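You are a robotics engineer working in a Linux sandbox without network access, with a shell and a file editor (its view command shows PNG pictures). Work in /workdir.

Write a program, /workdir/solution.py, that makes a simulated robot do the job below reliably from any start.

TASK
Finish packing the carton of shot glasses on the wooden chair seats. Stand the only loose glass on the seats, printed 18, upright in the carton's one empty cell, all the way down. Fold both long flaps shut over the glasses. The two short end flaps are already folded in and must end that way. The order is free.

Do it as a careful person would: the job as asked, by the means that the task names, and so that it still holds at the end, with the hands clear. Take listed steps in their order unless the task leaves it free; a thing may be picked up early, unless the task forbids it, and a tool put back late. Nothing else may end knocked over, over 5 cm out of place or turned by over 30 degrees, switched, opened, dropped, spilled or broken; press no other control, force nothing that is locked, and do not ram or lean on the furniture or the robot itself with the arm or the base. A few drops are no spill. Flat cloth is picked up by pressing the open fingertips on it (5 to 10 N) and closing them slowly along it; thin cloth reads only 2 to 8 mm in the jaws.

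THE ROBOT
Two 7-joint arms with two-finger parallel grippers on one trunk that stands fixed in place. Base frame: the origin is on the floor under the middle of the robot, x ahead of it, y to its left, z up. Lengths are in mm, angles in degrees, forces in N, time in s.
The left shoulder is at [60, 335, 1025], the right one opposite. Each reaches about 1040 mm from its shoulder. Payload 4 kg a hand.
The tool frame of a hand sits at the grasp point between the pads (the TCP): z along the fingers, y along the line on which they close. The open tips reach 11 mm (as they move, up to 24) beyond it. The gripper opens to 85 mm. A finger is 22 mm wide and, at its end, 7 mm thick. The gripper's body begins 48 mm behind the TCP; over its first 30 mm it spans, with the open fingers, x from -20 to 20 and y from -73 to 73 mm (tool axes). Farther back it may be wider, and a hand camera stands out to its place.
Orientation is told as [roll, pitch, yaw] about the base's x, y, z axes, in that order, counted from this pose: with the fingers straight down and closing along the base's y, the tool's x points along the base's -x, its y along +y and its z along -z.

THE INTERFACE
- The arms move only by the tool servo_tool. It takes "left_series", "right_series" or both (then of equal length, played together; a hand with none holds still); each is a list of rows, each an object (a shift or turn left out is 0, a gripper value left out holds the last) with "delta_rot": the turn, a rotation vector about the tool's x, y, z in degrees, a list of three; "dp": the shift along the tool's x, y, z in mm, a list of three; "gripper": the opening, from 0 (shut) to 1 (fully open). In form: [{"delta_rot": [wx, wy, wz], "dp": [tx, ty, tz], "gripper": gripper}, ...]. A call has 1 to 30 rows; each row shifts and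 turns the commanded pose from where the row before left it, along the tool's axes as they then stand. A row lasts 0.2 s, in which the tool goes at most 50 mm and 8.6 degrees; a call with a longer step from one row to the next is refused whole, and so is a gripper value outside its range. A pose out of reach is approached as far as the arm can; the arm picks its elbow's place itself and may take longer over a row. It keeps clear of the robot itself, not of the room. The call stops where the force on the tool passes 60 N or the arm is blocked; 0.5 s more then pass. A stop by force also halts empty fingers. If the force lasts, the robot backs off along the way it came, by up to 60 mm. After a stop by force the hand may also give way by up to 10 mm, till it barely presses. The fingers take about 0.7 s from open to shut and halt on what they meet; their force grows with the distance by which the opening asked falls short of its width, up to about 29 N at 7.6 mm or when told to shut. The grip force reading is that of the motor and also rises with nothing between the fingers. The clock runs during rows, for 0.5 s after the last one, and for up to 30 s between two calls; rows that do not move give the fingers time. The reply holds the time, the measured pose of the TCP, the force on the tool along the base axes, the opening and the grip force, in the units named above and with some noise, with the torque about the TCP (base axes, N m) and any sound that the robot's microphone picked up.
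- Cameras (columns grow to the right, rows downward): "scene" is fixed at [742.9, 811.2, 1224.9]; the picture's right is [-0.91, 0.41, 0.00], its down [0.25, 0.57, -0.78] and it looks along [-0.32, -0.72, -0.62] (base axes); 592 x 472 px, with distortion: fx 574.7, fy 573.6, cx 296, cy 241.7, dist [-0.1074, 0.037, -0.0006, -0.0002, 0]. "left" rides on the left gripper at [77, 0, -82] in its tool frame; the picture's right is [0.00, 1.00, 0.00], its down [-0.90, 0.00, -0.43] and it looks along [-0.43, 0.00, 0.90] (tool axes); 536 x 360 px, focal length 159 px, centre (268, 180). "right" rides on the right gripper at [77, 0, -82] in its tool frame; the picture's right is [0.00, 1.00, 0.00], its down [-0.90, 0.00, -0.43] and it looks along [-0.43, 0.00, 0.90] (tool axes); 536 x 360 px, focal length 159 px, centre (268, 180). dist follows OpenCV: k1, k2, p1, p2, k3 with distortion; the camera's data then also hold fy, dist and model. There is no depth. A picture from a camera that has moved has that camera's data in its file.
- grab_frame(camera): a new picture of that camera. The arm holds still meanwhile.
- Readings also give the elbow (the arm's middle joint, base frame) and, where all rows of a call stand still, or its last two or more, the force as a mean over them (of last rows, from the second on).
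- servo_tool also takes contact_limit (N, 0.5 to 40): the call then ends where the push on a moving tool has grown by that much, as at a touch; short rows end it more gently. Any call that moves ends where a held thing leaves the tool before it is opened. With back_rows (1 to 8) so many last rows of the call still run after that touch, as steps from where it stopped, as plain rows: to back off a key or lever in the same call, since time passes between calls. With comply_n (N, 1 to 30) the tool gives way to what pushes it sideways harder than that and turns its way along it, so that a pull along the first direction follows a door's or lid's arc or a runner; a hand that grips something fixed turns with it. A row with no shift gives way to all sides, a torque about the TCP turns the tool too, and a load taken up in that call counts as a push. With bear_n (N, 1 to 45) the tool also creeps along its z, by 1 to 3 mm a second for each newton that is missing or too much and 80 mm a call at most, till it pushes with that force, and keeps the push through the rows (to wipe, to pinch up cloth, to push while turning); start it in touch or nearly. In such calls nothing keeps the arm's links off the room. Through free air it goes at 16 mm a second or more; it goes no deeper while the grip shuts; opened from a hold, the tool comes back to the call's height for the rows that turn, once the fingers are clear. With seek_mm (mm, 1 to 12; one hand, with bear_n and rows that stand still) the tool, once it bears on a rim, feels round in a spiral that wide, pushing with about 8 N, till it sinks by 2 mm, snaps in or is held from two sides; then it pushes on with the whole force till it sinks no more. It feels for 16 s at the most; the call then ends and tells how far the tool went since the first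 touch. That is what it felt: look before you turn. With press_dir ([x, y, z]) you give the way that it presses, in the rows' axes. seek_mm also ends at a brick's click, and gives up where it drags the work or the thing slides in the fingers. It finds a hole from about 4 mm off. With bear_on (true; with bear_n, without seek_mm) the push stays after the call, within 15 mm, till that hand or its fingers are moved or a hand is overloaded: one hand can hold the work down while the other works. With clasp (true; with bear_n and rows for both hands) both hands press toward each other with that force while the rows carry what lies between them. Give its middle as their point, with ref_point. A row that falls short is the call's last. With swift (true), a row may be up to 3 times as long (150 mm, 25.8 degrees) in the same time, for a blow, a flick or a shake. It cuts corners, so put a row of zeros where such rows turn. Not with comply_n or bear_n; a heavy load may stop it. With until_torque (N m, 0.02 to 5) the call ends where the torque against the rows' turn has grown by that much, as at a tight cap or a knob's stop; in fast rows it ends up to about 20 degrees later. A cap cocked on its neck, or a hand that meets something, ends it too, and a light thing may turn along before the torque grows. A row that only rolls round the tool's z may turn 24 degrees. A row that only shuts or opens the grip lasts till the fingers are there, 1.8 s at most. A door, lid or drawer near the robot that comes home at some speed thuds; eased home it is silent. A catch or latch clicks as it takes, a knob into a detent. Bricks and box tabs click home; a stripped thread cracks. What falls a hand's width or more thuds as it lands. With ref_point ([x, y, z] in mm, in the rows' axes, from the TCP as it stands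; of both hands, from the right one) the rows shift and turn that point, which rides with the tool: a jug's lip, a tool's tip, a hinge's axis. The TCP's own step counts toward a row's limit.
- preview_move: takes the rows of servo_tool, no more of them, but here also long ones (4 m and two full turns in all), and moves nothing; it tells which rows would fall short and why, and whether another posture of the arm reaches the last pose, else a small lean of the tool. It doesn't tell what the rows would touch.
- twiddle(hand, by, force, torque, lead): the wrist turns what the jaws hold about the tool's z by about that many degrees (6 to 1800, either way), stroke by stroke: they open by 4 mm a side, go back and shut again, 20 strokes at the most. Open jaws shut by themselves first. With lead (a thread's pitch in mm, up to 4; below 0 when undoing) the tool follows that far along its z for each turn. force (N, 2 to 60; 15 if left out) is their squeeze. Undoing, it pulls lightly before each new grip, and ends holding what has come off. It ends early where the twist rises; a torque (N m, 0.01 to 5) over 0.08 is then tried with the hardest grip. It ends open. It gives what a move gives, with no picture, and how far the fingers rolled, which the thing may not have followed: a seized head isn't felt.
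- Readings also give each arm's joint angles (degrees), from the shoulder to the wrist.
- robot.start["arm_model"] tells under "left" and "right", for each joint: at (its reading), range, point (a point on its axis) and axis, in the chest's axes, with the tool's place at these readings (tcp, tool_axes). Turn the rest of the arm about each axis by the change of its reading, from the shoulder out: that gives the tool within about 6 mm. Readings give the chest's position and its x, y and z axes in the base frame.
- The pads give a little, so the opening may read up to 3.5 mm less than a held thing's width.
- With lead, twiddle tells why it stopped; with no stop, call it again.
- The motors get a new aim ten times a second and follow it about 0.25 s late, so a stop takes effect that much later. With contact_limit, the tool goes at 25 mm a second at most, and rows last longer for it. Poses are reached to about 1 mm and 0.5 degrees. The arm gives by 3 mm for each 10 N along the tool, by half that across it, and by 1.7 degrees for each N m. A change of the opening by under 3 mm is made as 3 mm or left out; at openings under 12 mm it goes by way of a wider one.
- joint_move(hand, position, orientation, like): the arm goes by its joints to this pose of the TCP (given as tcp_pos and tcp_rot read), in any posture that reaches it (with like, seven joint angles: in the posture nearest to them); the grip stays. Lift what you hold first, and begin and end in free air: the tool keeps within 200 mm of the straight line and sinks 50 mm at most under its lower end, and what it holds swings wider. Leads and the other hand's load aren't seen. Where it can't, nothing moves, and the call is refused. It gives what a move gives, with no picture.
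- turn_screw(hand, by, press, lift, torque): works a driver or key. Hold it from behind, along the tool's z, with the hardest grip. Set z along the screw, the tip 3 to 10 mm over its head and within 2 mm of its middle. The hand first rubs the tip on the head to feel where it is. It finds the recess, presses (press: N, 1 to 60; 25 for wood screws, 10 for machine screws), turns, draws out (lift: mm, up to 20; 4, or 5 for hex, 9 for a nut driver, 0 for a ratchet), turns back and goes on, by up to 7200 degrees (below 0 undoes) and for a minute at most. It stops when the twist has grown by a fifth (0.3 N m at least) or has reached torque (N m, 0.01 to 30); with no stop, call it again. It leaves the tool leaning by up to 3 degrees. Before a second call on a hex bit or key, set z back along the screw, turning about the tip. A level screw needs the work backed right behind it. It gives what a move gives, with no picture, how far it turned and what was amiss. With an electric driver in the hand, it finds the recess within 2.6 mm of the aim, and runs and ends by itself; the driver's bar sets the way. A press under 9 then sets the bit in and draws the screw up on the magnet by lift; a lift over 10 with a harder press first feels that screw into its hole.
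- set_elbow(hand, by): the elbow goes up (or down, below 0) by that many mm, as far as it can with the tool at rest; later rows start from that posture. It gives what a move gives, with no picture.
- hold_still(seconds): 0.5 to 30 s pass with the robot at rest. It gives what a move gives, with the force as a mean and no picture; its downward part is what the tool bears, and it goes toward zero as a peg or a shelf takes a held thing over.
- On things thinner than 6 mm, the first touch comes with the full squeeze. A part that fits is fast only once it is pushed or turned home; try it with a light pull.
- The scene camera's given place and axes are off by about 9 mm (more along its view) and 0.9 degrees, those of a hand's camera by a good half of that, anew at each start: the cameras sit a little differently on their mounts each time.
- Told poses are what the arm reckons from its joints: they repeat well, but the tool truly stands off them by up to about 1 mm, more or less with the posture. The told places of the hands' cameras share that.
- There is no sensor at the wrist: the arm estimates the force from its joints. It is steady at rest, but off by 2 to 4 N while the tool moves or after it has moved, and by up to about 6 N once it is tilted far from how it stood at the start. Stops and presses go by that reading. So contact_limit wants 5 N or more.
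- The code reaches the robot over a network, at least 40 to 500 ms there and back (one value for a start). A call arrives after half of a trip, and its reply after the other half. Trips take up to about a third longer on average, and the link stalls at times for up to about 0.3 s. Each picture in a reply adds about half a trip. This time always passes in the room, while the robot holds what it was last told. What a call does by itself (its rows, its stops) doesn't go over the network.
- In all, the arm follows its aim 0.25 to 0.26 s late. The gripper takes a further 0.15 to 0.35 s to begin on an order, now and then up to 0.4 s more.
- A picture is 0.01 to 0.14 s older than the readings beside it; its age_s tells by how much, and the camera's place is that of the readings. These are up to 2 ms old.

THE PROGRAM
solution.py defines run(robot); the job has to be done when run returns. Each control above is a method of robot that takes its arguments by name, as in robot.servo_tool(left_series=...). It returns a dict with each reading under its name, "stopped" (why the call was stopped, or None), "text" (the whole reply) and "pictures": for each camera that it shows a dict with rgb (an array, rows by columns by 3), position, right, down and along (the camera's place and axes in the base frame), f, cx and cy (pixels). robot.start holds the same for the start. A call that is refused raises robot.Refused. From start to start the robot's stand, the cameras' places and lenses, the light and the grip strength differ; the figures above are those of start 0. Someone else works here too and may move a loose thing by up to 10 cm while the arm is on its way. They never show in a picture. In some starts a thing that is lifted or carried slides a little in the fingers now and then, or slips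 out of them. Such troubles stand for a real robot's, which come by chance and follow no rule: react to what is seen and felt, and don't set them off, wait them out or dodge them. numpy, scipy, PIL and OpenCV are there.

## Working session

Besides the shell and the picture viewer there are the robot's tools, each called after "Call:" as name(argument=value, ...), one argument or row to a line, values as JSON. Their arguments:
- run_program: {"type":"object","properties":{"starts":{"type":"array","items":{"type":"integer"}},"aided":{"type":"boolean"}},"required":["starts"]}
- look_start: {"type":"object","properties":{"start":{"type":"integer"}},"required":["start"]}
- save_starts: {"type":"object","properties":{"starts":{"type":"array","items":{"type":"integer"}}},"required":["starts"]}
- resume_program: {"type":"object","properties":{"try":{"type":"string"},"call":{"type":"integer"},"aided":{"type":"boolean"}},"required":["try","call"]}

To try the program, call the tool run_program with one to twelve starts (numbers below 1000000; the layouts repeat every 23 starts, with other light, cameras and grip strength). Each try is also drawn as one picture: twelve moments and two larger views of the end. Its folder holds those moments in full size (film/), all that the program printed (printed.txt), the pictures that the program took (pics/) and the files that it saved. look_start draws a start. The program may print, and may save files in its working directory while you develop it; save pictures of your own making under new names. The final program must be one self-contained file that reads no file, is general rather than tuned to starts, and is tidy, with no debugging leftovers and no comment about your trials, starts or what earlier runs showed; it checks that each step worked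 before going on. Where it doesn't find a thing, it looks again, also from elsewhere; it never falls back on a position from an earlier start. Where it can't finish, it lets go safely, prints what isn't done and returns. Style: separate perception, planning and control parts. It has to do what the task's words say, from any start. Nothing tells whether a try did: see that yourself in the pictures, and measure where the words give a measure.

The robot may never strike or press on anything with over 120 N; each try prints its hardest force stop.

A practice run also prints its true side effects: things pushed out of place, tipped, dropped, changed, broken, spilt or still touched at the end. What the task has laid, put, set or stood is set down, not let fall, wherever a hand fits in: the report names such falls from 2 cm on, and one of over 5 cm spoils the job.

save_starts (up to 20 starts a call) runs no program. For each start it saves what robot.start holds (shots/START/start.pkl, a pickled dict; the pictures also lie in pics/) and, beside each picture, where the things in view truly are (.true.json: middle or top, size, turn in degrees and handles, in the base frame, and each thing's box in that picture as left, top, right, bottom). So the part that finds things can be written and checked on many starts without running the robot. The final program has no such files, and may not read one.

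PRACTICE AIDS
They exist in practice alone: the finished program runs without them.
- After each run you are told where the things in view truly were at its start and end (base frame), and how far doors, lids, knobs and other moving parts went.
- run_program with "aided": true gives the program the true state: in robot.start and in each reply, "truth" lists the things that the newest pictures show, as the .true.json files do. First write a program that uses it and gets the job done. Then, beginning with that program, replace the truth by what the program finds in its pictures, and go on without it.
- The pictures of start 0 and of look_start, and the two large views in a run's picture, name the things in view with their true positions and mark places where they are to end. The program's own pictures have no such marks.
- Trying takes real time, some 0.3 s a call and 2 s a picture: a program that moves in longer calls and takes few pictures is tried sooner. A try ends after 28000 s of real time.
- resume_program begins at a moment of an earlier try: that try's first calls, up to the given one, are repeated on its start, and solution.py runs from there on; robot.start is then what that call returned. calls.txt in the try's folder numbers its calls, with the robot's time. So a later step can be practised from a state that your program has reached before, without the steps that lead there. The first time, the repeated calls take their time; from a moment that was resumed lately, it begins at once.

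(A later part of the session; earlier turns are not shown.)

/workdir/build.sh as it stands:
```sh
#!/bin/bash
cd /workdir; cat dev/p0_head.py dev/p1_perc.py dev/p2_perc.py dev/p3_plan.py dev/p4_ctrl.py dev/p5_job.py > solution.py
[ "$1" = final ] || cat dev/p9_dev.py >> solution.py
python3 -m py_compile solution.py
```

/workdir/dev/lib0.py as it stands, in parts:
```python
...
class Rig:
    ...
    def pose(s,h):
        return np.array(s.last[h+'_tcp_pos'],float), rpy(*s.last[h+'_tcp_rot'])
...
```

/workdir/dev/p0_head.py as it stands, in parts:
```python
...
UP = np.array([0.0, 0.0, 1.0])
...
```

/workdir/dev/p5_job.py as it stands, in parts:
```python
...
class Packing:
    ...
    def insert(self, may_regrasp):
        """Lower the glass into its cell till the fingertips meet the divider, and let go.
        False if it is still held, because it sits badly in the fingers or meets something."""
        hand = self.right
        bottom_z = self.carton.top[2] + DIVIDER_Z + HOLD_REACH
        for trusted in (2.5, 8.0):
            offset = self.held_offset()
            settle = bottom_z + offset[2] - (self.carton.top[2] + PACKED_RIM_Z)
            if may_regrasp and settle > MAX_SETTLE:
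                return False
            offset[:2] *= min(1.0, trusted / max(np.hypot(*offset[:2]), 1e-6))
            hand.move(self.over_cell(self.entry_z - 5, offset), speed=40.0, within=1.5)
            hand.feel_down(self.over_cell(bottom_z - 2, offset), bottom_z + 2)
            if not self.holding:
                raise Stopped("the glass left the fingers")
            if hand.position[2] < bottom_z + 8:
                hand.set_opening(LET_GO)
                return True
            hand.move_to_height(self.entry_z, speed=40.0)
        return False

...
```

```bash
cd /workdir; sed -i 's/self.over_cell(bottom_z - 2, offset), bottom_z + 2)/self.over_cell(bottom_z - 4, offset), bottom_z + 2.5)/' dev/p5_job.py; ./build.sh
cat > rep.py <<'E'
import sys,glob,re
for d in sorted(glob.glob(f'runs/{sys.argv[1]}_start*'),key=lambda s:int(s.split('start')[1])):
    t=open(d+'/trace.txt').read().split('\n')
    g=lambda k:[re.sub(r'\s+',' ',x.split(k)[1].strip()) for x in t if '= '+k in x]
    cal=re.search(r'top=array\(\[(.*?)\]\), yaw=(\S{5}).*float64\((.{4})',g('fit_carton')[0])
    fl=[re.findall(r'angle=([\d.]+)',x) for x in g('flaps')]
    ins=[re.search(r', ([\d.]+)\] \[',x).group(1) for x in t if 'feel_down<insert' in x]
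    seat=[re.search(r', ([\d.]+)\] \[',x).group(1) for x in t if 'feel_down<is_seated' in x]
    print(d.split('/')[1],cal.groups(),'looks',len(g('find_loose_glass')),'none',g('find_loose_glass').count('None'),'held',g('held_offset'),'ins',ins,seat,fl[-1:], 'folds',len(g('fold')),'SLIP' if any('left the tool' in x for x in t) else '')
E
```

```text
(no output)
```

Call:
run_program(
  starts=[23,24,25,26,27,28,29,30,31,32],
)

```text
start 23: the program ran to its end; ended at 92 s after 55 calls; force stops 0; side effects: none; picture: runs/008_start23/film.png
truly, at the start (base frame, mm): glass middle [490.0, -250.0, 413.0], turned 180.0 degrees; carton B second row middle cell top [513.0, 70.0, 385.0], turned 180.0 degrees; carton b wide flap middle [540.0, -32.0, 499.0], turned to 112.0 degrees (shut 0.0, open 170.0); carton b narrow flap middle [540.0, 166.0, 483.0], turned to 112.0 degrees (shut 0.0, open 170.0); ring light head middle [652.0, -385.0, 813.0], turned to 0.0 degrees (shut -55.0, open 8.0); glass middle [513.0, 15.0, 416.0], turned -173.0 degrees; carton b near dust flap middle [449.0, 70.0, 450.0], turned to -0.0 degrees (shut 0.0, open 125.0); glass middle [568.0, 15.0, 416.0], turned -115.0 degrees; glass middle [458.0, 15.0, 416.0], turned -18.0 degrees; carton b far dust flap middle [631.0, 70.0, 450.0], turned to -0.0 degrees (shut 0.0, open 125.0); glass middle [623.0, 15.0, 416.0], turned -33.0 degrees; right wooden chair middle [660.0, -289.0, 495.0], turned 178.0 degrees; divider middle [540.0, 70.0, 413.0], turned 180.0 degrees; glass middle [568.0, 70.0, 416.0], turned -118.0 degrees; glass middle [458.0, 70.0, 416.0], turned -144.0 degrees; carton middle [540.0, 70.0, 416.0], turned 180.0 degrees
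truly, at the end (base frame, mm): glass middle [513.0, 71.0, 416.0], turned 135.0 degrees; carton B second row middle cell top [513.0, 70.0, 385.0], turned 180.0 degrees; carton b wide flap middle [540.0, 36.0, 452.0], turned to -0.0 degrees (shut 0.0, open 170.0); carton b narrow flap middle [540.0, 120.0, 452.0], turned to -0.0 degrees (shut 0.0, open 170.0); carton b near dust flap middle [449.0, 70.0, 450.0], turned to -0.0 degrees (shut 0.0, open 125.0); glass middle [458.0, 15.0, 416.0], turned -18.0 degrees; glass middle [458.0, 125.0, 416.0], turned 120.0 degrees; glass middle [513.0, 15.0, 416.0], turned -173.0 degrees; glass middle [513.0, 125.0, 416.0], turned 37.0 degrees; glass middle [568.0, 15.0, 416.0], turned -115.0 degrees; glass middle [568.0, 125.0, 416.0], turned -109.0 degrees; right wooden chair middle [660.0, -289.0, 495.0], turned 178.0 degrees; smallest bag pack middle [733.0, 275.0, 438.0]; glass middle [458.0, 70.0, 416.0], turned -144.0 degrees; ring light middle [678.0, -359.0, 556.0], turned 180.0 degrees; glass middle [623.0, 15.0, 416.0], turned -33.0 degrees
truly, parts that move: carton b wide flap turns from 0 (shut) to 170 (open) degrees: 112 at the start, -0 to 112 on the way, -0 at the end; carton b narrow flap turns from 0 (shut) to 170 (open) degrees: 112 at the start, -0 to 112 on the way, -0 at the end; ring light head turns from -55 (shut) to 8 (open) degrees: 0 at the start, 0 to 0 on the way, 0 at the end; carton b near dust flap turns from 0 (shut) to 125 (open) degrees: -0 at the start, -0 to -0 on the way, -0 at the end; carton b far dust flap turns from 0 (shut) to 125 (open) degrees: -0 at the start, -0 to -0 on the way, -0 at the end; ring light power button slides from 0 (shut) to 2 (open) mm: -0 at the start, -0 to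 -0 on the way, -0 at the end
Done: the glass stands in its cell and both long flaps are shut.

start 24: the program ran to its end; ended at 114 s after 58 calls; force stops 0; side effects: none; picture: runs/008_start24/film.png
truly, at the start (base frame, mm): glass middle [440.0, -200.0, 413.0], turned 180.0 degrees; carton B second row middle cell top [463.0, 120.0, 385.0], turned 180.0 degrees; carton b wide flap middle [490.0, 18.0, 499.0], turned to 112.0 degrees (shut 0.0, open 170.0); carton b narrow flap middle [490.0, 216.0, 483.0], turned to 112.0 degrees (shut 0.0, open 170.0); ring light head middle [602.0, -335.0, 813.0], turned to 0.0 degrees (shut -55.0, open 8.0); right wooden chair middle [610.0, -239.0, 495.0], turned 178.0 degrees; glass middle [518.0, 65.0, 416.0], turned -115.0 degrees; glass middle [573.0, 65.0, 416.0], turned -33.0 degrees; carton b far dust flap middle [581.0, 120.0, 450.0], turned to -0.0 degrees (shut 0.0, open 125.0); glass middle [463.0, 65.0, 416.0], turned -173.0 degrees; glass middle [408.0, 65.0, 416.0], turned -18.0 degrees; carton b near dust flap middle [399.0, 120.0, 450.0], turned to -0.0 degrees (shut 0.0, open 125.0); glass middle [518.0, 120.0, 416.0], turned -118.0 degrees; divider middle [490.0, 120.0, 413.0], turned 180.0 degrees; glass middle [573.0, 120.0, 416.0], turned 96.0 degrees; ring light middle [628.0, -309.0, 556.0], turned 180.0 degrees
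truly, at the end (base frame, mm): glass middle [462.0, 120.0, 416.0], turned 139.0 degrees; carton B second row middle cell top [463.0, 120.0, 385.0], turned 180.0 degrees; carton b wide flap middle [490.0, 86.0, 452.0], turned to -0.0 degrees (shut 0.0, open 170.0); carton b narrow flap middle [490.0, 170.0, 452.0], turned to -0.0 degrees (shut 0.0, open 170.0); ring light head middle [604.0, -326.0, 814.0], turned to -0.4 degrees (shut -55.0, open 8.0); carton b near dust flap middle [399.0, 120.0, 450.0], turned to -0.0 degrees (shut 0.0, open 125.0); glass middle [408.0, 65.0, 416.0], turned -18.0 degrees; glass middle [408.0, 175.0, 416.0], turned 120.0 degrees; glass middle [463.0, 65.0, 416.0], turned -173.0 degrees; glass middle [463.0, 175.0, 416.0], turned 37.0 degrees; glass middle [518.0, 65.0, 416.0], turned -115.0 degrees; glass middle [518.0, 175.0, 416.0], turned -109.0 degrees; right wooden chair middle [610.0, -239.0, 495.0], turned 178.0 degrees; ring light middle [631.0, -302.0, 556.0], turned 175.0 degrees; glass middle [408.0, 120.0, 416.0], turned -144.0 degrees; smallest bag pack middle [683.0, 325.0, 438.0]
truly, parts that move: carton b wide flap turns from 0 (shut) to 170 (open) degrees: 112 at the start, -0 to 112 on the way, -0 at the end; carton b narrow flap turns from 0 (shut) to 170 (open) degrees: 112 at the start, -0 to 112 on the way, -0 at the end; ring light head turns from -55 (shut) to 8 (open) degrees: 0 at the start, -0.4 to 0 on the way, -0.4 at the end; carton b far dust flap turns from 0 (shut) to 125 (open) degrees: -0 at the start, -0 to -0 on the way, -0 at the end; carton b near dust flap turns from 0 (shut) to 125 (open) degrees: -0 at the start, -0 to -0 on the way, -0 at the end; ring light power button slides from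 0 (shut) to 2 (open) mm: -0 at the start, -0 to -0 on the way, -0 at the end
Done: the glass stands in its cell and both long flaps are shut.

start 25: the program ran to its end; ended at 93 s after 58 calls; force stops 0; side effects: none; picture: runs/008_start25/film.png
truly, at the start (base frame, mm): glass middle [490.0, -200.0, 413.0], turned 180.0 degrees; carton B second row middle cell top [513.0, 120.0, 385.0], turned 180.0 degrees; carton b wide flap middle [540.0, 18.0, 499.0], turned to 112.0 degrees (shut 0.0, open 170.0); carton b narrow flap middle [540.0, 216.0, 483.0], turned to 112.0 degrees (shut 0.0, open 170.0); ring light head middle [652.0, -335.0, 813.0], turned to 0.0 degrees (shut -55.0, open 8.0); smallest bag pack middle [733.0, 325.0, 438.0]; short bag pack middle [720.0, 320.0, 422.0], turned -94.0 degrees; medium bag pack middle [710.0, 317.0, 406.0], turned -88.0 degrees; long bag pack middle [706.0, 315.0, 390.0], turned -92.0 degrees; ring light middle [678.0, -309.0, 556.0], turned 180.0 degrees; right wooden chair middle [660.0, -239.0, 495.0], turned 178.0 degrees; left wooden chair middle [678.0, 184.0, 495.0], turned 178.0 degrees; glass middle [623.0, 175.0, 416.0], turned 33.0 degrees; glass middle [568.0, 175.0, 416.0], turned -109.0 degrees; glass middle [513.0, 175.0, 416.0], turned 37.0 degrees; carton b far dust flap middle [631.0, 120.0, 450.0], turned to -0.0 degrees (shut 0.0, open 125.0)
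truly, at the end (base frame, mm): carton B second row middle cell top [513.0, 120.0, 385.0], turned 180.0 degrees; carton b wide flap middle [540.0, 86.0, 452.0], turned to -0.0 degrees (shut 0.0, open 170.0); carton b narrow flap middle [540.0, 170.0, 452.0], turned to -0.0 degrees (shut 0.0, open 170.0); ring light head middle [652.0, -335.0, 813.0], turned to 0.0 degrees (shut -55.0, open 8.0); carton b near dust flap middle [449.0, 120.0, 450.0], turned to -0.0 degrees (shut 0.0, open 125.0); glass middle [458.0, 175.0, 416.0], turned 120.0 degrees; glass middle [458.0, 65.0, 416.0], turned -18.0 degrees; glass middle [513.0, 175.0, 416.0], turned 37.0 degrees; glass middle [513.0, 65.0, 416.0], turned -173.0 degrees; glass middle [568.0, 175.0, 416.0], turned -109.0 degrees; glass middle [568.0, 65.0, 416.0], turned -115.0 degrees; right wooden chair middle [660.0, -239.0, 495.0], turned 178.0 degrees; glass middle [458.0, 120.0, 416.0], turned -144.0 degrees; smallest bag pack middle [733.0, 325.0, 438.0]; glass middle [623.0, 175.0, 416.0], turned 33.0 degrees; ring light middle [678.0, -309.0, 556.0], turned 180.0 degrees
truly, parts that move: carton b wide flap turns from 0 (shut) to 170 (open) degrees: 112 at the start, -0 to 112 on the way, -0 at the end; carton b narrow flap turns from 0 (shut) to 170 (open) degrees: 112 at the start, -0 to 112 on the way, -0 at the end; ring light head turns from -55 (shut) to 8 (open) degrees: 0 at the start, 0 to 0 on the way, 0 at the end; carton b far dust flap turns from 0 (shut) to 125 (open) degrees: -0 at the start, -0 to -0 on the way, -0 at the end; ring light power button slides from 0 (shut) to 2 (open) mm: -0 at the start, -0 to -0 on the way, -0 at the end; carton b near dust flap turns from 0 (shut) to 125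 (open) degrees: -0 at the start, -0 to -0 on the way, -0 at the end
Done: the glass stands in its cell and both long flaps are shut.

start 26: the program ran to its end; ended at 94 s after 56 calls; force stops 0; side effects: none; picture: runs/008_start26/film.png
truly, at the start (base frame, mm): glass middle [490.0, -250.0, 413.0], turned 180.0 degrees; carton b wide flap middle [540.0, -32.0, 499.0], turned to 112.0 degrees (shut 0.0, open 170.0); carton b narrow flap middle [540.0, 166.0, 483.0], turned to 112.0 degrees (shut 0.0, open 170.0); ring light head middle [652.0, -385.0, 813.0], turned to 0.0 degrees (shut -55.0, open 8.0); glass middle [645.0, 600.0, 781.0], turned -85.0 degrees; glass middle [513.0, 15.0, 416.0], turned -173.0 degrees; glass middle [568.0, 15.0, 416.0], turned -115.0 degrees; glass middle [458.0, 15.0, 416.0], turned -18.0 degrees; right wooden chair middle [660.0, -289.0, 495.0], turned 178.0 degrees; carton b near dust flap middle [449.0, 70.0, 450.0], turned to -0.0 degrees (shut 0.0, open 125.0); glass middle [623.0, 15.0, 416.0], turned -33.0 degrees; carton b far dust flap middle [631.0, 70.0, 450.0], turned to -0.0 degrees (shut 0.0, open 125.0); divider middle [540.0, 70.0, 413.0], turned 180.0 degrees; ring light middle [678.0, -359.0, 556.0], turned 180.0 degrees; glass middle [568.0, 70.0, 416.0], turned -118.0 degrees; glass middle [458.0, 70.0, 416.0], turned -144.0 degrees
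truly, at the end (base frame, mm): glass middle [512.0, 70.0, 416.0], turned 128.0 degrees; carton b wide flap middle [540.0, 36.0, 452.0], turned to -0.0 degrees (shut 0.0, open 170.0); carton b narrow flap middle [540.0, 120.0, 452.0], turned to -0.0 degrees (shut 0.0, open 170.0); ring light head middle [652.0, -385.0, 813.0], turned to 0.0 degrees (shut -55.0, open 8.0); glass middle [645.0, 600.0, 781.0], turned -85.0 degrees; carton b near dust flap middle [449.0, 70.0, 450.0], turned to -0.0 degrees (shut 0.0, open 125.0); glass middle [458.0, 125.0, 416.0], turned 120.0 degrees; glass middle [458.0, 15.0, 416.0], turned -18.0 degrees; glass middle [513.0, 125.0, 416.0], turned 37.0 degrees; glass middle [513.0, 15.0, 416.0], turned -173.0 degrees; glass middle [568.0, 125.0, 416.0], turned -109.0 degrees; glass middle [568.0, 15.0, 416.0], turned -115.0 degrees; right wooden chair middle [660.0, -289.0, 495.0], turned 178.0 degrees; glass middle [458.0, 70.0, 416.0], turned -144.0 degrees; smallest bag pack middle [733.0, 275.0, 438.0]; ring light middle [678.0, -359.0, 556.0], turned 180.0 degrees
truly, parts that move: carton b wide flap turns from 0 (shut) to 170 (open) degrees: 112 at the start, -0 to 112 on the way, -0 at the end; carton b narrow flap turns from 0 (shut) to 170 (open) degrees: 112 at the start, -0 to 112 on the way, -0 at the end; ring light head turns from -55 (shut) to 8 (open) degrees: 0 at the start, 0 to 0 on the way, 0 at the end; carton b near dust flap turns from 0 (shut) to 125 (open) degrees: -0 at the start, -0 to -0 on the way, -0 at the end; carton b far dust flap turns from 0 (shut) to 125 (open) degrees: -0 at the start, -0 to -0 on the way, -0 at the end
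Done: the glass stands in its cell and both long flaps are shut.

start 27: the program ran to its end; ended at 91 s after 55 calls; force stops 0; side effects: none; picture: runs/008_start27/film.png
truly, at the start (base frame, mm): glass middle [440.0, -200.0, 413.0], turned 180.0 degrees; carton B second row middle cell top [463.0, 120.0, 385.0], turned 180.0 degrees; carton b wide flap middle [490.0, 18.0, 499.0], turned to 112.0 degrees (shut 0.0, open 170.0); carton b narrow flap middle [490.0, 216.0, 483.0], turned to 112.0 degrees (shut 0.0, open 170.0); glass middle [595.0, 650.0, 781.0], turned -85.0 degrees; glass middle [665.0, 650.0, 781.0], turned -73.0 degrees; glass middle [518.0, 65.0, 416.0], turned -115.0 degrees; carton b far dust flap middle [581.0, 120.0, 450.0], turned to -0.0 degrees (shut 0.0, open 125.0); glass middle [573.0, 65.0, 416.0], turned -33.0 degrees; right wooden chair middle [610.0, -239.0, 495.0], turned 178.0 degrees; glass middle [463.0, 65.0, 416.0], turned -173.0 degrees; glass middle [408.0, 65.0, 416.0], turned -18.0 degrees; carton b near dust flap middle [399.0, 120.0, 450.0], turned to -0.0 degrees (shut 0.0, open 125.0); glass middle [518.0, 120.0, 416.0], turned -118.0 degrees; divider middle [490.0, 120.0, 413.0], turned 180.0 degrees; glass middle [573.0, 120.0, 416.0], turned 96.0 degrees
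truly, at the end (base frame, mm): glass middle [463.0, 121.0, 416.0], turned 135.0 degrees; carton B second row middle cell top [463.0, 120.0, 385.0], turned 180.0 degrees; carton b wide flap middle [490.0, 86.0, 452.0], turned to -0.0 degrees (shut 0.0, open 170.0); carton b narrow flap middle [490.0, 170.0, 452.0], turned to -0.0 degrees (shut 0.0, open 170.0); ring light head middle [602.0, -335.0, 813.0], turned to 0.0 degrees (shut -55.0, open 8.0); glass middle [595.0, 650.0, 781.0], turned -85.0 degrees; carton b near dust flap middle [399.0, 120.0, 450.0], turned to -0.0 degrees (shut 0.0, open 125.0); glass middle [665.0, 650.0, 781.0], turned -73.0 degrees; glass middle [408.0, 65.0, 416.0], turned -18.0 degrees; glass middle [408.0, 175.0, 416.0], turned 120.0 degrees; glass middle [463.0, 65.0, 416.0], turned -173.0 degrees; glass middle [463.0, 175.0, 416.0], turned 37.0 degrees; glass middle [518.0, 65.0, 416.0], turned -115.0 degrees; glass middle [518.0, 175.0, 416.0], turned -109.0 degrees; right wooden chair middle [610.0, -239.0, 495.0], turned 178.0 degrees; smallest bag pack middle [683.0, 325.0, 438.0]
truly, parts that move: carton b wide flap turns from 0 (shut) to 170 (open) degrees: 112 at the start, -0 to 112 on the way, -0 at the end; carton b narrow flap turns from 0 (shut) to 170 (open) degrees: 112 at the start, -0 to 112 on the way, -0 at the end; carton b far dust flap turns from 0 (shut) to 125 (open) degrees: -0 at the start, -0 to -0 on the way, -0 at the end; carton b near dust flap turns from 0 (shut) to 125 (open) degrees: -0 at the start, -0 to -0 on the way, -0 at the end; ring light head turns from -55 (shut) to 8 (open) degrees: 0 at the start, 0 to 0 on the way, 0 at the end
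Done: the glass stands in its cell and both long flaps are shut.

start 28: the program ran to its end; ended at 99 s after 55 calls; force stops 0; side effects: none; picture: runs/008_start28/film.png
truly, at the start (base frame, mm): glass middle [490.0, -200.0, 413.0], turned 180.0 degrees; carton B second row middle cell top [513.0, 120.0, 385.0], turned 180.0 degrees; carton b wide flap middle [540.0, 18.0, 499.0], turned to 112.0 degrees (shut 0.0, open 170.0); carton b narrow flap middle [540.0, 216.0, 483.0], turned to 112.0 degrees (shut 0.0, open 170.0); ring light head middle [652.0, -335.0, 813.0], turned to 0.0 degrees (shut -55.0, open 8.0); glass middle [513.0, 65.0, 416.0], turned -173.0 degrees; glass middle [568.0, 65.0, 416.0], turned -115.0 degrees; right wooden chair middle [660.0, -239.0, 495.0], turned 178.0 degrees; glass middle [458.0, 65.0, 416.0], turned -18.0 degrees; glass middle [623.0, 65.0, 416.0], turned -33.0 degrees; carton b near dust flap middle [449.0, 120.0, 450.0], turned to -0.0 degrees (shut 0.0, open 125.0); carton b far dust flap middle [631.0, 120.0, 450.0], turned to -0.0 degrees (shut 0.0, open 125.0); divider middle [540.0, 120.0, 413.0], turned 180.0 degrees; ring light middle [678.0, -309.0, 556.0], turned 180.0 degrees; glass middle [568.0, 120.0, 416.0], turned -118.0 degrees; carton middle [540.0, 120.0, 416.0], turned 180.0 degrees
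truly, at the end (base frame, mm): glass middle [514.0, 122.0, 416.0], turned 135.0 degrees; carton B second row middle cell top [513.0, 120.0, 385.0], turned 180.0 degrees; carton b wide flap middle [540.0, 86.0, 452.0], turned to -0.0 degrees (shut 0.0, open 170.0); carton b narrow flap middle [540.0, 170.0, 452.0], turned to -0.0 degrees (shut 0.0, open 170.0); ring light head middle [652.0, -335.0, 813.0], turned to 0.0 degrees (shut -55.0, open 8.0); carton b near dust flap middle [449.0, 120.0, 450.0], turned to -0.0 degrees (shut 0.0, open 125.0); glass middle [715.0, 650.0, 781.0], turned -73.0 degrees; glass middle [458.0, 65.0, 416.0], turned -18.0 degrees; glass middle [458.0, 175.0, 416.0], turned 120.0 degrees; glass middle [513.0, 65.0, 416.0], turned -173.0 degrees; glass middle [513.0, 175.0, 416.0], turned 37.0 degrees; glass middle [568.0, 65.0, 416.0], turned -115.0 degrees; glass middle [568.0, 175.0, 416.0], turned -109.0 degrees; right wooden chair middle [660.0, -239.0, 495.0], turned 178.0 degrees; smallest bag pack middle [733.0, 325.0, 438.0]; glass middle [458.0, 120.0, 416.0], turned -144.0 degrees
truly, parts that move: carton b wide flap turns from 0 (shut) to 170 (open) degrees: 112 at the start, -0 to 112 on the way, -0 at the end; carton b narrow flap turns from 0 (shut) to 170 (open) degrees: 112 at the start, -0 to 112 on the way, -0 at the end; ring light head turns from -55 (shut) to 8 (open) degrees: 0 at the start, 0 to 0 on the way, 0 at the end; carton b near dust flap turns from 0 (shut) to 125 (open) degrees: -0 at the start, -0 to -0 on the way, -0 at the end; carton b far dust flap turns from 0 (shut) to 125 (open) degrees: -0 at the start, -0 to -0 on the way, -0 at the end; ring light power button slides from 0 (shut) to 2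 (open) mm: -0 at the start, -0 to -0 on the way, -0 at the end
Done: the glass stands in its cell and both long flaps are shut.

start 29: the program ran to its end; ended at 125 s after 56 calls; force stops 0; side effects: none; picture: runs/008_start29/film.png
truly, at the start (base frame, mm): glass middle [490.0, -250.0, 413.0], turned -180.0 degrees; carton B second row middle cell top [512.0, 70.0, 385.0], turned 180.0 degrees; carton b wide flap middle [540.0, -32.0, 499.0], turned to 112.0 degrees (shut 0.0, open 170.0); carton b narrow flap middle [540.0, 166.0, 483.0], turned to 112.0 degrees (shut 0.0, open 170.0); ring light head middle [652.0, -385.0, 813.0], turned to 0.0 degrees (shut -55.0, open 8.0); carton b far dust flap middle [631.0, 70.0, 450.0], turned to -0.0 degrees (shut 0.0, open 125.0); glass middle [568.0, 125.0, 416.0], turned -109.0 degrees; carton b near dust flap middle [449.0, 70.0, 450.0], turned to -0.0 degrees (shut 0.0, open 125.0); glass middle [513.0, 125.0, 416.0], turned 37.0 degrees; glass middle [623.0, 125.0, 416.0], turned 33.0 degrees; left wooden chair middle [678.0, 134.0, 495.0], turned 178.0 degrees; smallest bag pack middle [733.0, 275.0, 438.0]; glass middle [458.0, 125.0, 416.0], turned 120.0 degrees; divider middle [540.0, 70.0, 413.0], turned -180.0 degrees; short bag pack middle [720.0, 270.0, 422.0], turned -94.0 degrees; glass middle [568.0, 70.0, 416.0], turned -118.0 degrees
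truly, at the end (base frame, mm): glass middle [513.0, 72.0, 416.0], turned 134.0 degrees; carton B second row middle cell top [513.0, 70.0, 385.0], turned 180.0 degrees; carton b wide flap middle [540.0, 37.0, 452.0], turned to -0.0 degrees (shut 0.0, open 170.0); carton b narrow flap middle [540.0, 121.0, 452.0], turned to -0.0 degrees (shut 0.0, open 170.0); ring light head middle [652.0, -385.0, 813.0], turned to 0.0 degrees (shut -55.0, open 8.0); carton b near dust flap middle [449.0, 70.0, 450.0], turned to -0.0 degrees (shut 0.0, open 125.0); glass middle [458.0, 15.0, 416.0], turned -18.0 degrees; glass middle [458.0, 125.0, 416.0], turned 120.0 degrees; glass middle [513.0, 15.0, 416.0], turned -173.0 degrees; glass middle [513.0, 125.0, 416.0], turned 37.0 degrees; glass middle [568.0, 15.0, 416.0], turned -115.0 degrees; glass middle [568.0, 125.0, 416.0], turned -109.0 degrees; right wooden chair middle [660.0, -289.0, 495.0], turned 178.0 degrees; glass middle [458.0, 70.0, 416.0], turned -144.0 degrees; smallest bag pack middle [733.0, 275.0, 438.0]; ring light middle [678.0, -358.0, 556.0], turned 180.0 degrees
truly, parts that move: carton b wide flap turns from 0 (shut) to 170 (open) degrees: 112 at the start, -0 to 112 on the way, -0 at the end; carton b narrow flap turns from 0 (shut) to 170 (open) degrees: 112 at the start, -0 to 112 on the way, -0 at the end; ring light head turns from -55 (shut) to 8 (open) degrees: 0 at the start, 0 to 0 on the way, 0 at the end; carton b far dust flap turns from 0 (shut) to 125 (open) degrees: -0 at the start, -0 to -0 on the way, -0 at the end; carton b near dust flap turns from 0 (shut) to 125 (open) degrees: -0 at the start, -0 to -0 on the way, -0 at the end; ring light power button slides from 0 (shut) to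 2 (open) mm: -0 at the start, -0 to -0 on the way, -0 at the end
Done: the glass stands in its cell and both long flaps are shut.

start 30: the program ran to its end; ended at 97 s after 55 calls; force stops 0; side effects: none; picture: runs/008_start30/film.png
truly, at the start (base frame, mm): glass middle [440.0, -200.0, 413.0], turned 180.0 degrees; carton B second row middle cell top [463.0, 120.0, 385.0], turned 180.0 degrees; carton b wide flap middle [490.0, 18.0, 499.0], turned to 112.0 degrees (shut 0.0, open 170.0); carton b narrow flap middle [490.0, 216.0, 483.0], turned to 112.0 degrees (shut 0.0, open 170.0); ring light head middle [602.0, -335.0, 813.0], turned to 0.0 degrees (shut -55.0, open 8.0); right wooden chair middle [610.0, -239.0, 495.0], turned 178.0 degrees; glass middle [518.0, 65.0, 416.0], turned -115.0 degrees; glass middle [573.0, 65.0, 416.0], turned -33.0 degrees; carton b far dust flap middle [581.0, 120.0, 450.0], turned to -0.0 degrees (shut 0.0, open 125.0); glass middle [463.0, 65.0, 416.0], turned -173.0 degrees; ring light middle [628.0, -309.0, 556.0], turned 180.0 degrees; smallest bag pack middle [683.0, 325.0, 438.0]; glass middle [518.0, 175.0, 416.0], turned -109.0 degrees; short bag pack middle [670.0, 320.0, 422.0], turned -94.0 degrees; glass middle [463.0, 175.0, 416.0], turned 37.0 degrees; glass middle [408.0, 65.0, 416.0], turned -18.0 degrees
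truly, at the end (base frame, mm): glass middle [463.0, 120.0, 416.0], turned 135.0 degrees; carton B second row middle cell top [463.0, 120.0, 385.0], turned 180.0 degrees; carton b wide flap middle [490.0, 86.0, 452.0], turned to -0.0 degrees (shut 0.0, open 170.0); carton b narrow flap middle [490.0, 170.0, 452.0], turned to -0.0 degrees (shut 0.0, open 170.0); ring light head middle [602.0, -335.0, 813.0], turned to 0.0 degrees (shut -55.0, open 8.0); carton b near dust flap middle [399.0, 120.0, 450.0], turned to -0.0 degrees (shut 0.0, open 125.0); glass middle [408.0, 65.0, 416.0], turned -18.0 degrees; glass middle [408.0, 175.0, 416.0], turned 120.0 degrees; glass middle [463.0, 65.0, 416.0], turned -173.0 degrees; glass middle [463.0, 175.0, 416.0], turned 37.0 degrees; glass middle [518.0, 65.0, 416.0], turned -115.0 degrees; glass middle [518.0, 175.0, 416.0], turned -109.0 degrees; right wooden chair middle [610.0, -239.0, 495.0], turned 178.0 degrees; smallest bag pack middle [683.0, 325.0, 438.0]; glass middle [408.0, 120.0, 416.0], turned -144.0 degrees; ring light middle [628.0, -309.0, 556.0], turned 180.0 degrees
truly, parts that move: carton b wide flap turns from 0 (shut) to 170 (open) degrees: 112 at the start, -0 to 112 on the way, -0 at the end; carton b narrow flap turns from 0 (shut) to 170 (open) degrees: 112 at the start, -0 to 112 on the way, -0 at the end; ring light head turns from -55 (shut) to 8 (open) degrees: 0 at the start, 0 to 0 on the way, 0 at the end; carton b far dust flap turns from 0 (shut) to 125 (open) degrees: -0 at the start, -0 to -0 on the way, -0 at the end; carton b near dust flap turns from 0 (shut) to 125 (open) degrees: -0 at the start, -0 to -0 on the way, -0 at the end; ring light power button slides from 0 (shut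) to 2 (open) mm: -0 at the start, -0 to -0 on the way, -0 at the end
Done: the glass stands in its cell and both long flaps are shut.

start 31: the program ran to its end; ended at 96 s after 56 calls; force stops 0; side effects: none; picture: runs/008_start31/film.png
truly, at the start (base frame, mm): glass middle [490.0, -200.0, 413.0], turned 180.0 degrees; carton b wide flap middle [540.0, 18.0, 499.0], turned to 112.0 degrees (shut 0.0, open 170.0); carton b narrow flap middle [540.0, 216.0, 483.0], turned to 112.0 degrees (shut 0.0, open 170.0); ring light head middle [652.0, -335.0, 813.0], turned to 0.0 degrees (shut -55.0, open 8.0); glass middle [513.0, 175.0, 416.0], turned 37.0 degrees; smallest bag pack middle [733.0, 325.0, 438.0]; glass middle [458.0, 175.0, 416.0], turned 120.0 degrees; glass middle [568.0, 175.0, 416.0], turned -109.0 degrees; short bag pack middle [720.0, 320.0, 422.0], turned -94.0 degrees; carton b near dust flap middle [449.0, 120.0, 450.0], turned to -0.0 degrees (shut 0.0, open 125.0); medium bag pack middle [710.0, 317.0, 406.0], turned -88.0 degrees; glass middle [623.0, 175.0, 416.0], turned 33.0 degrees; long bag pack middle [706.0, 315.0, 390.0], turned -92.0 degrees; carton b far dust flap middle [631.0, 120.0, 450.0], turned to -0.0 degrees (shut 0.0, open 125.0); divider middle [540.0, 120.0, 413.0], turned 180.0 degrees; glass middle [513.0, 65.0, 416.0], turned -173.0 degrees
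truly, at the end (base frame, mm): glass middle [513.0, 123.0, 416.0], turned 141.0 degrees; carton b wide flap middle [540.0, 86.0, 452.0], turned to -0.0 degrees (shut 0.0, open 170.0); carton b narrow flap middle [540.0, 170.0, 452.0], turned to -0.0 degrees (shut 0.0, open 170.0); ring light head middle [652.0, -335.0, 813.0], turned to 0.0 degrees (shut -55.0, open 8.0); carton b near dust flap middle [449.0, 120.0, 450.0], turned to -0.0 degrees (shut 0.0, open 125.0); glass middle [458.0, 175.0, 416.0], turned 120.0 degrees; glass middle [458.0, 65.0, 416.0], turned -18.0 degrees; glass middle [513.0, 175.0, 416.0], turned 37.0 degrees; glass middle [513.0, 65.0, 416.0], turned -173.0 degrees; glass middle [568.0, 175.0, 416.0], turned -109.0 degrees; glass middle [568.0, 65.0, 416.0], turned -115.0 degrees; right wooden chair middle [660.0, -239.0, 495.0], turned 178.0 degrees; glass middle [458.0, 120.0, 416.0], turned -144.0 degrees; smallest bag pack middle [733.0, 325.0, 438.0]; ring light middle [678.0, -309.0, 556.0], turned 180.0 degrees; glass middle [623.0, 175.0, 416.0], turned 33.0 degrees
truly, parts that move: carton b wide flap turns from 0 (shut) to 170 (open) degrees: 112 at the start, -0 to 112 on the way, -0 at the end; carton b narrow flap turns from 0 (shut) to 170 (open) degrees: 112 at the start, -0 to 112 on the way, -0 at the end; ring light head turns from -55 (shut) to 8 (open) degrees: 0 at the start, 0 to 0 on the way, 0 at the end; carton b near dust flap turns from 0 (shut) to 125 (open) degrees: -0 at the start, -0 to -0 on the way, -0 at the end; carton b far dust flap turns from 0 (shut) to 125 (open) degrees: -0 at the start, -0 to -0 on the way, -0 at the end; ring light power button slides from 0 (shut) to 2 (open) mm: -0 at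 the start, -0 to -0 on the way, -0 at the end
Done: the glass stands in its cell and both long flaps are shut.

start 32: the program ran to its end; ended at 104 s after 55 calls; force stops 0; side effects: none; picture: runs/008_start32/film.png
truly, at the start (base frame, mm): glass middle [490.0, -250.0, 413.0], turned 180.0 degrees; carton B second row middle cell top [513.0, 70.0, 385.0], turned 180.0 degrees; carton b wide flap middle [540.0, -32.0, 499.0], turned to 112.0 degrees (shut 0.0, open 170.0); carton b narrow flap middle [540.0, 166.0, 483.0], turned to 112.0 degrees (shut 0.0, open 170.0); carton b near dust flap middle [449.0, 70.0, 450.0], turned to -0.0 degrees (shut 0.0, open 125.0); glass middle [513.0, 125.0, 416.0], turned 37.0 degrees; glass middle [458.0, 125.0, 416.0], turned 120.0 degrees; glass middle [568.0, 125.0, 416.0], turned -109.0 degrees; ring light head middle [652.0, -385.0, 813.0], turned to 0.0 degrees (shut -55.0, open 8.0); carton b far dust flap middle [631.0, 70.0, 450.0], turned to -0.0 degrees (shut 0.0, open 125.0); divider middle [540.0, 70.0, 413.0], turned 180.0 degrees; glass middle [458.0, 70.0, 416.0], turned -144.0 degrees; glass middle [623.0, 125.0, 416.0], turned 33.0 degrees; glass middle [568.0, 70.0, 416.0], turned -118.0 degrees; carton middle [540.0, 70.0, 416.0], turned 180.0 degrees; glass middle [623.0, 70.0, 416.0], turned 96.0 degrees
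truly, at the end (base frame, mm): glass middle [511.0, 70.0, 416.0], turned 135.0 degrees; carton B second row middle cell top [513.0, 70.0, 385.0], turned 180.0 degrees; carton b wide flap middle [540.0, 36.0, 452.0], turned to -0.0 degrees (shut 0.0, open 170.0); carton b narrow flap middle [540.0, 120.0, 452.0], turned to -0.0 degrees (shut 0.0, open 170.0); ring light head middle [652.0, -385.0, 813.0], turned to 0.0 degrees (shut -55.0, open 8.0); carton b near dust flap middle [449.0, 70.0, 450.0], turned to -0.0 degrees (shut 0.0, open 125.0); glass middle [458.0, 15.0, 416.0], turned -18.0 degrees; glass middle [458.0, 125.0, 416.0], turned 120.0 degrees; glass middle [513.0, 15.0, 416.0], turned -173.0 degrees; glass middle [513.0, 125.0, 416.0], turned 37.0 degrees; glass middle [568.0, 15.0, 416.0], turned -115.0 degrees; glass middle [568.0, 125.0, 416.0], turned -109.0 degrees; right wooden chair middle [660.0, -289.0, 495.0], turned 178.0 degrees; glass middle [458.0, 70.0, 416.0], turned -144.0 degrees; smallest bag pack middle [733.0, 275.0, 438.0]; ring light middle [678.0, -359.0, 556.0], turned 180.0 degrees
truly, parts that move: carton b wide flap turns from 0 (shut) to 170 (open) degrees: 112 at the start, -0 to 112 on the way, -0 at the end; carton b narrow flap turns from 0 (shut) to 170 (open) degrees: 112 at the start, -0 to 112 on the way, -0 at the end; carton b near dust flap turns from 0 (shut) to 125 (open) degrees: -0 at the start, -0 to -0 on the way, -0 at the end; ring light head turns from -55 (shut) to 8 (open) degrees: 0 at the start, 0 to 0 on the way, 0 at the end; carton b far dust flap turns from 0 (shut) to 125 (open) degrees: -0 at the start, -0 to -0 on the way, -0 at the end; ring light power button slides from 0 (shut) to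 2 (open) mm: -0 at the start, -0 to -0 on the way, -0 at the end
Done: the glass stands in its cell and both long flaps are shut.
```

```bash
cd /workdir; python3 rep.py 008
```

```text
008_start23 ('540.6, 70.5, 451.6', '0.002', '0.84') looks 3 none 0 held ['[ -0.7 -0.4 -11.5]'] ins ['462.7'] ['469.3'] [['4.5', '10.5']] folds 2 
008_start24 ('490.4, 119.8, 450.4', '-0.02', '0.86') looks 4 none 0 held ['[ 0.5 -0.5 -12.1]'] ins ['462.4'] ['469.3'] [['6.0', '9.0']] folds 2 
008_start25 ('540. , 119.8, 450.8', '0.115', '0.77') looks 4 none 0 held ['[ -0.1 0.5 -10.9]'] ins ['461.8'] ['468.7'] [['4.5', '9.0']] folds 2 
008_start26 ('540.7, 69.1, 451.3', '0.238', '0.75') looks 3 none 0 held ['[ -0.1 0. -10.8]'] ins ['462.7'] ['469.6'] [['6.0', '10.5']] folds 2 
008_start27 ('489.8, 120.8, 451.8', '0.066', '0.82') looks 3 none 0 held ['[ -0.4 -0.8 -11.2]'] ins ['461.6'] ['468.8'] [['4.5', '10.5']] folds 2 
008_start28 ('539.8, 119.9, 450.5', '0.099', '0.77') looks 3 none 0 held ['[ -0.4 -0.7 -11.8]'] ins ['461.9'] ['468.6'] [['4.5', '7.5']] folds 2 
008_start29 ('539.9, 69.6, 450.9', '0.010', '0.77') looks 3 none 0 held ['[ -0.4 -0.2 -11. ]'] ins ['461.6'] ['468.7'] [['4.5', '12.0']] folds 2 
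008_start30 ('490.3, 119.8, 451.2', '0.038', '0.84') looks 3 none 0 held ['[ -0.1 -0.4 -10.7]'] ins ['461.9'] ['468.9'] [['4.5', '7.5']] folds 2 
008_start31 ('539.1, 119.6, 450.5', '0.037', '0.75') looks 3 none 0 held ['[ -1.2 -1.2 -10.4]'] ins ['461.6'] ['468.6'] [['4.5', '9.0']] folds 2 
008_start32 ('539.3, 69.6, 451. ', '0.087', '0.85') looks 3 none 0 held ['[ 0.4 -0.2 -11.1]'] ins ['461.9'] ['468.8'] [['4.5', '10.5']] folds 2 
```

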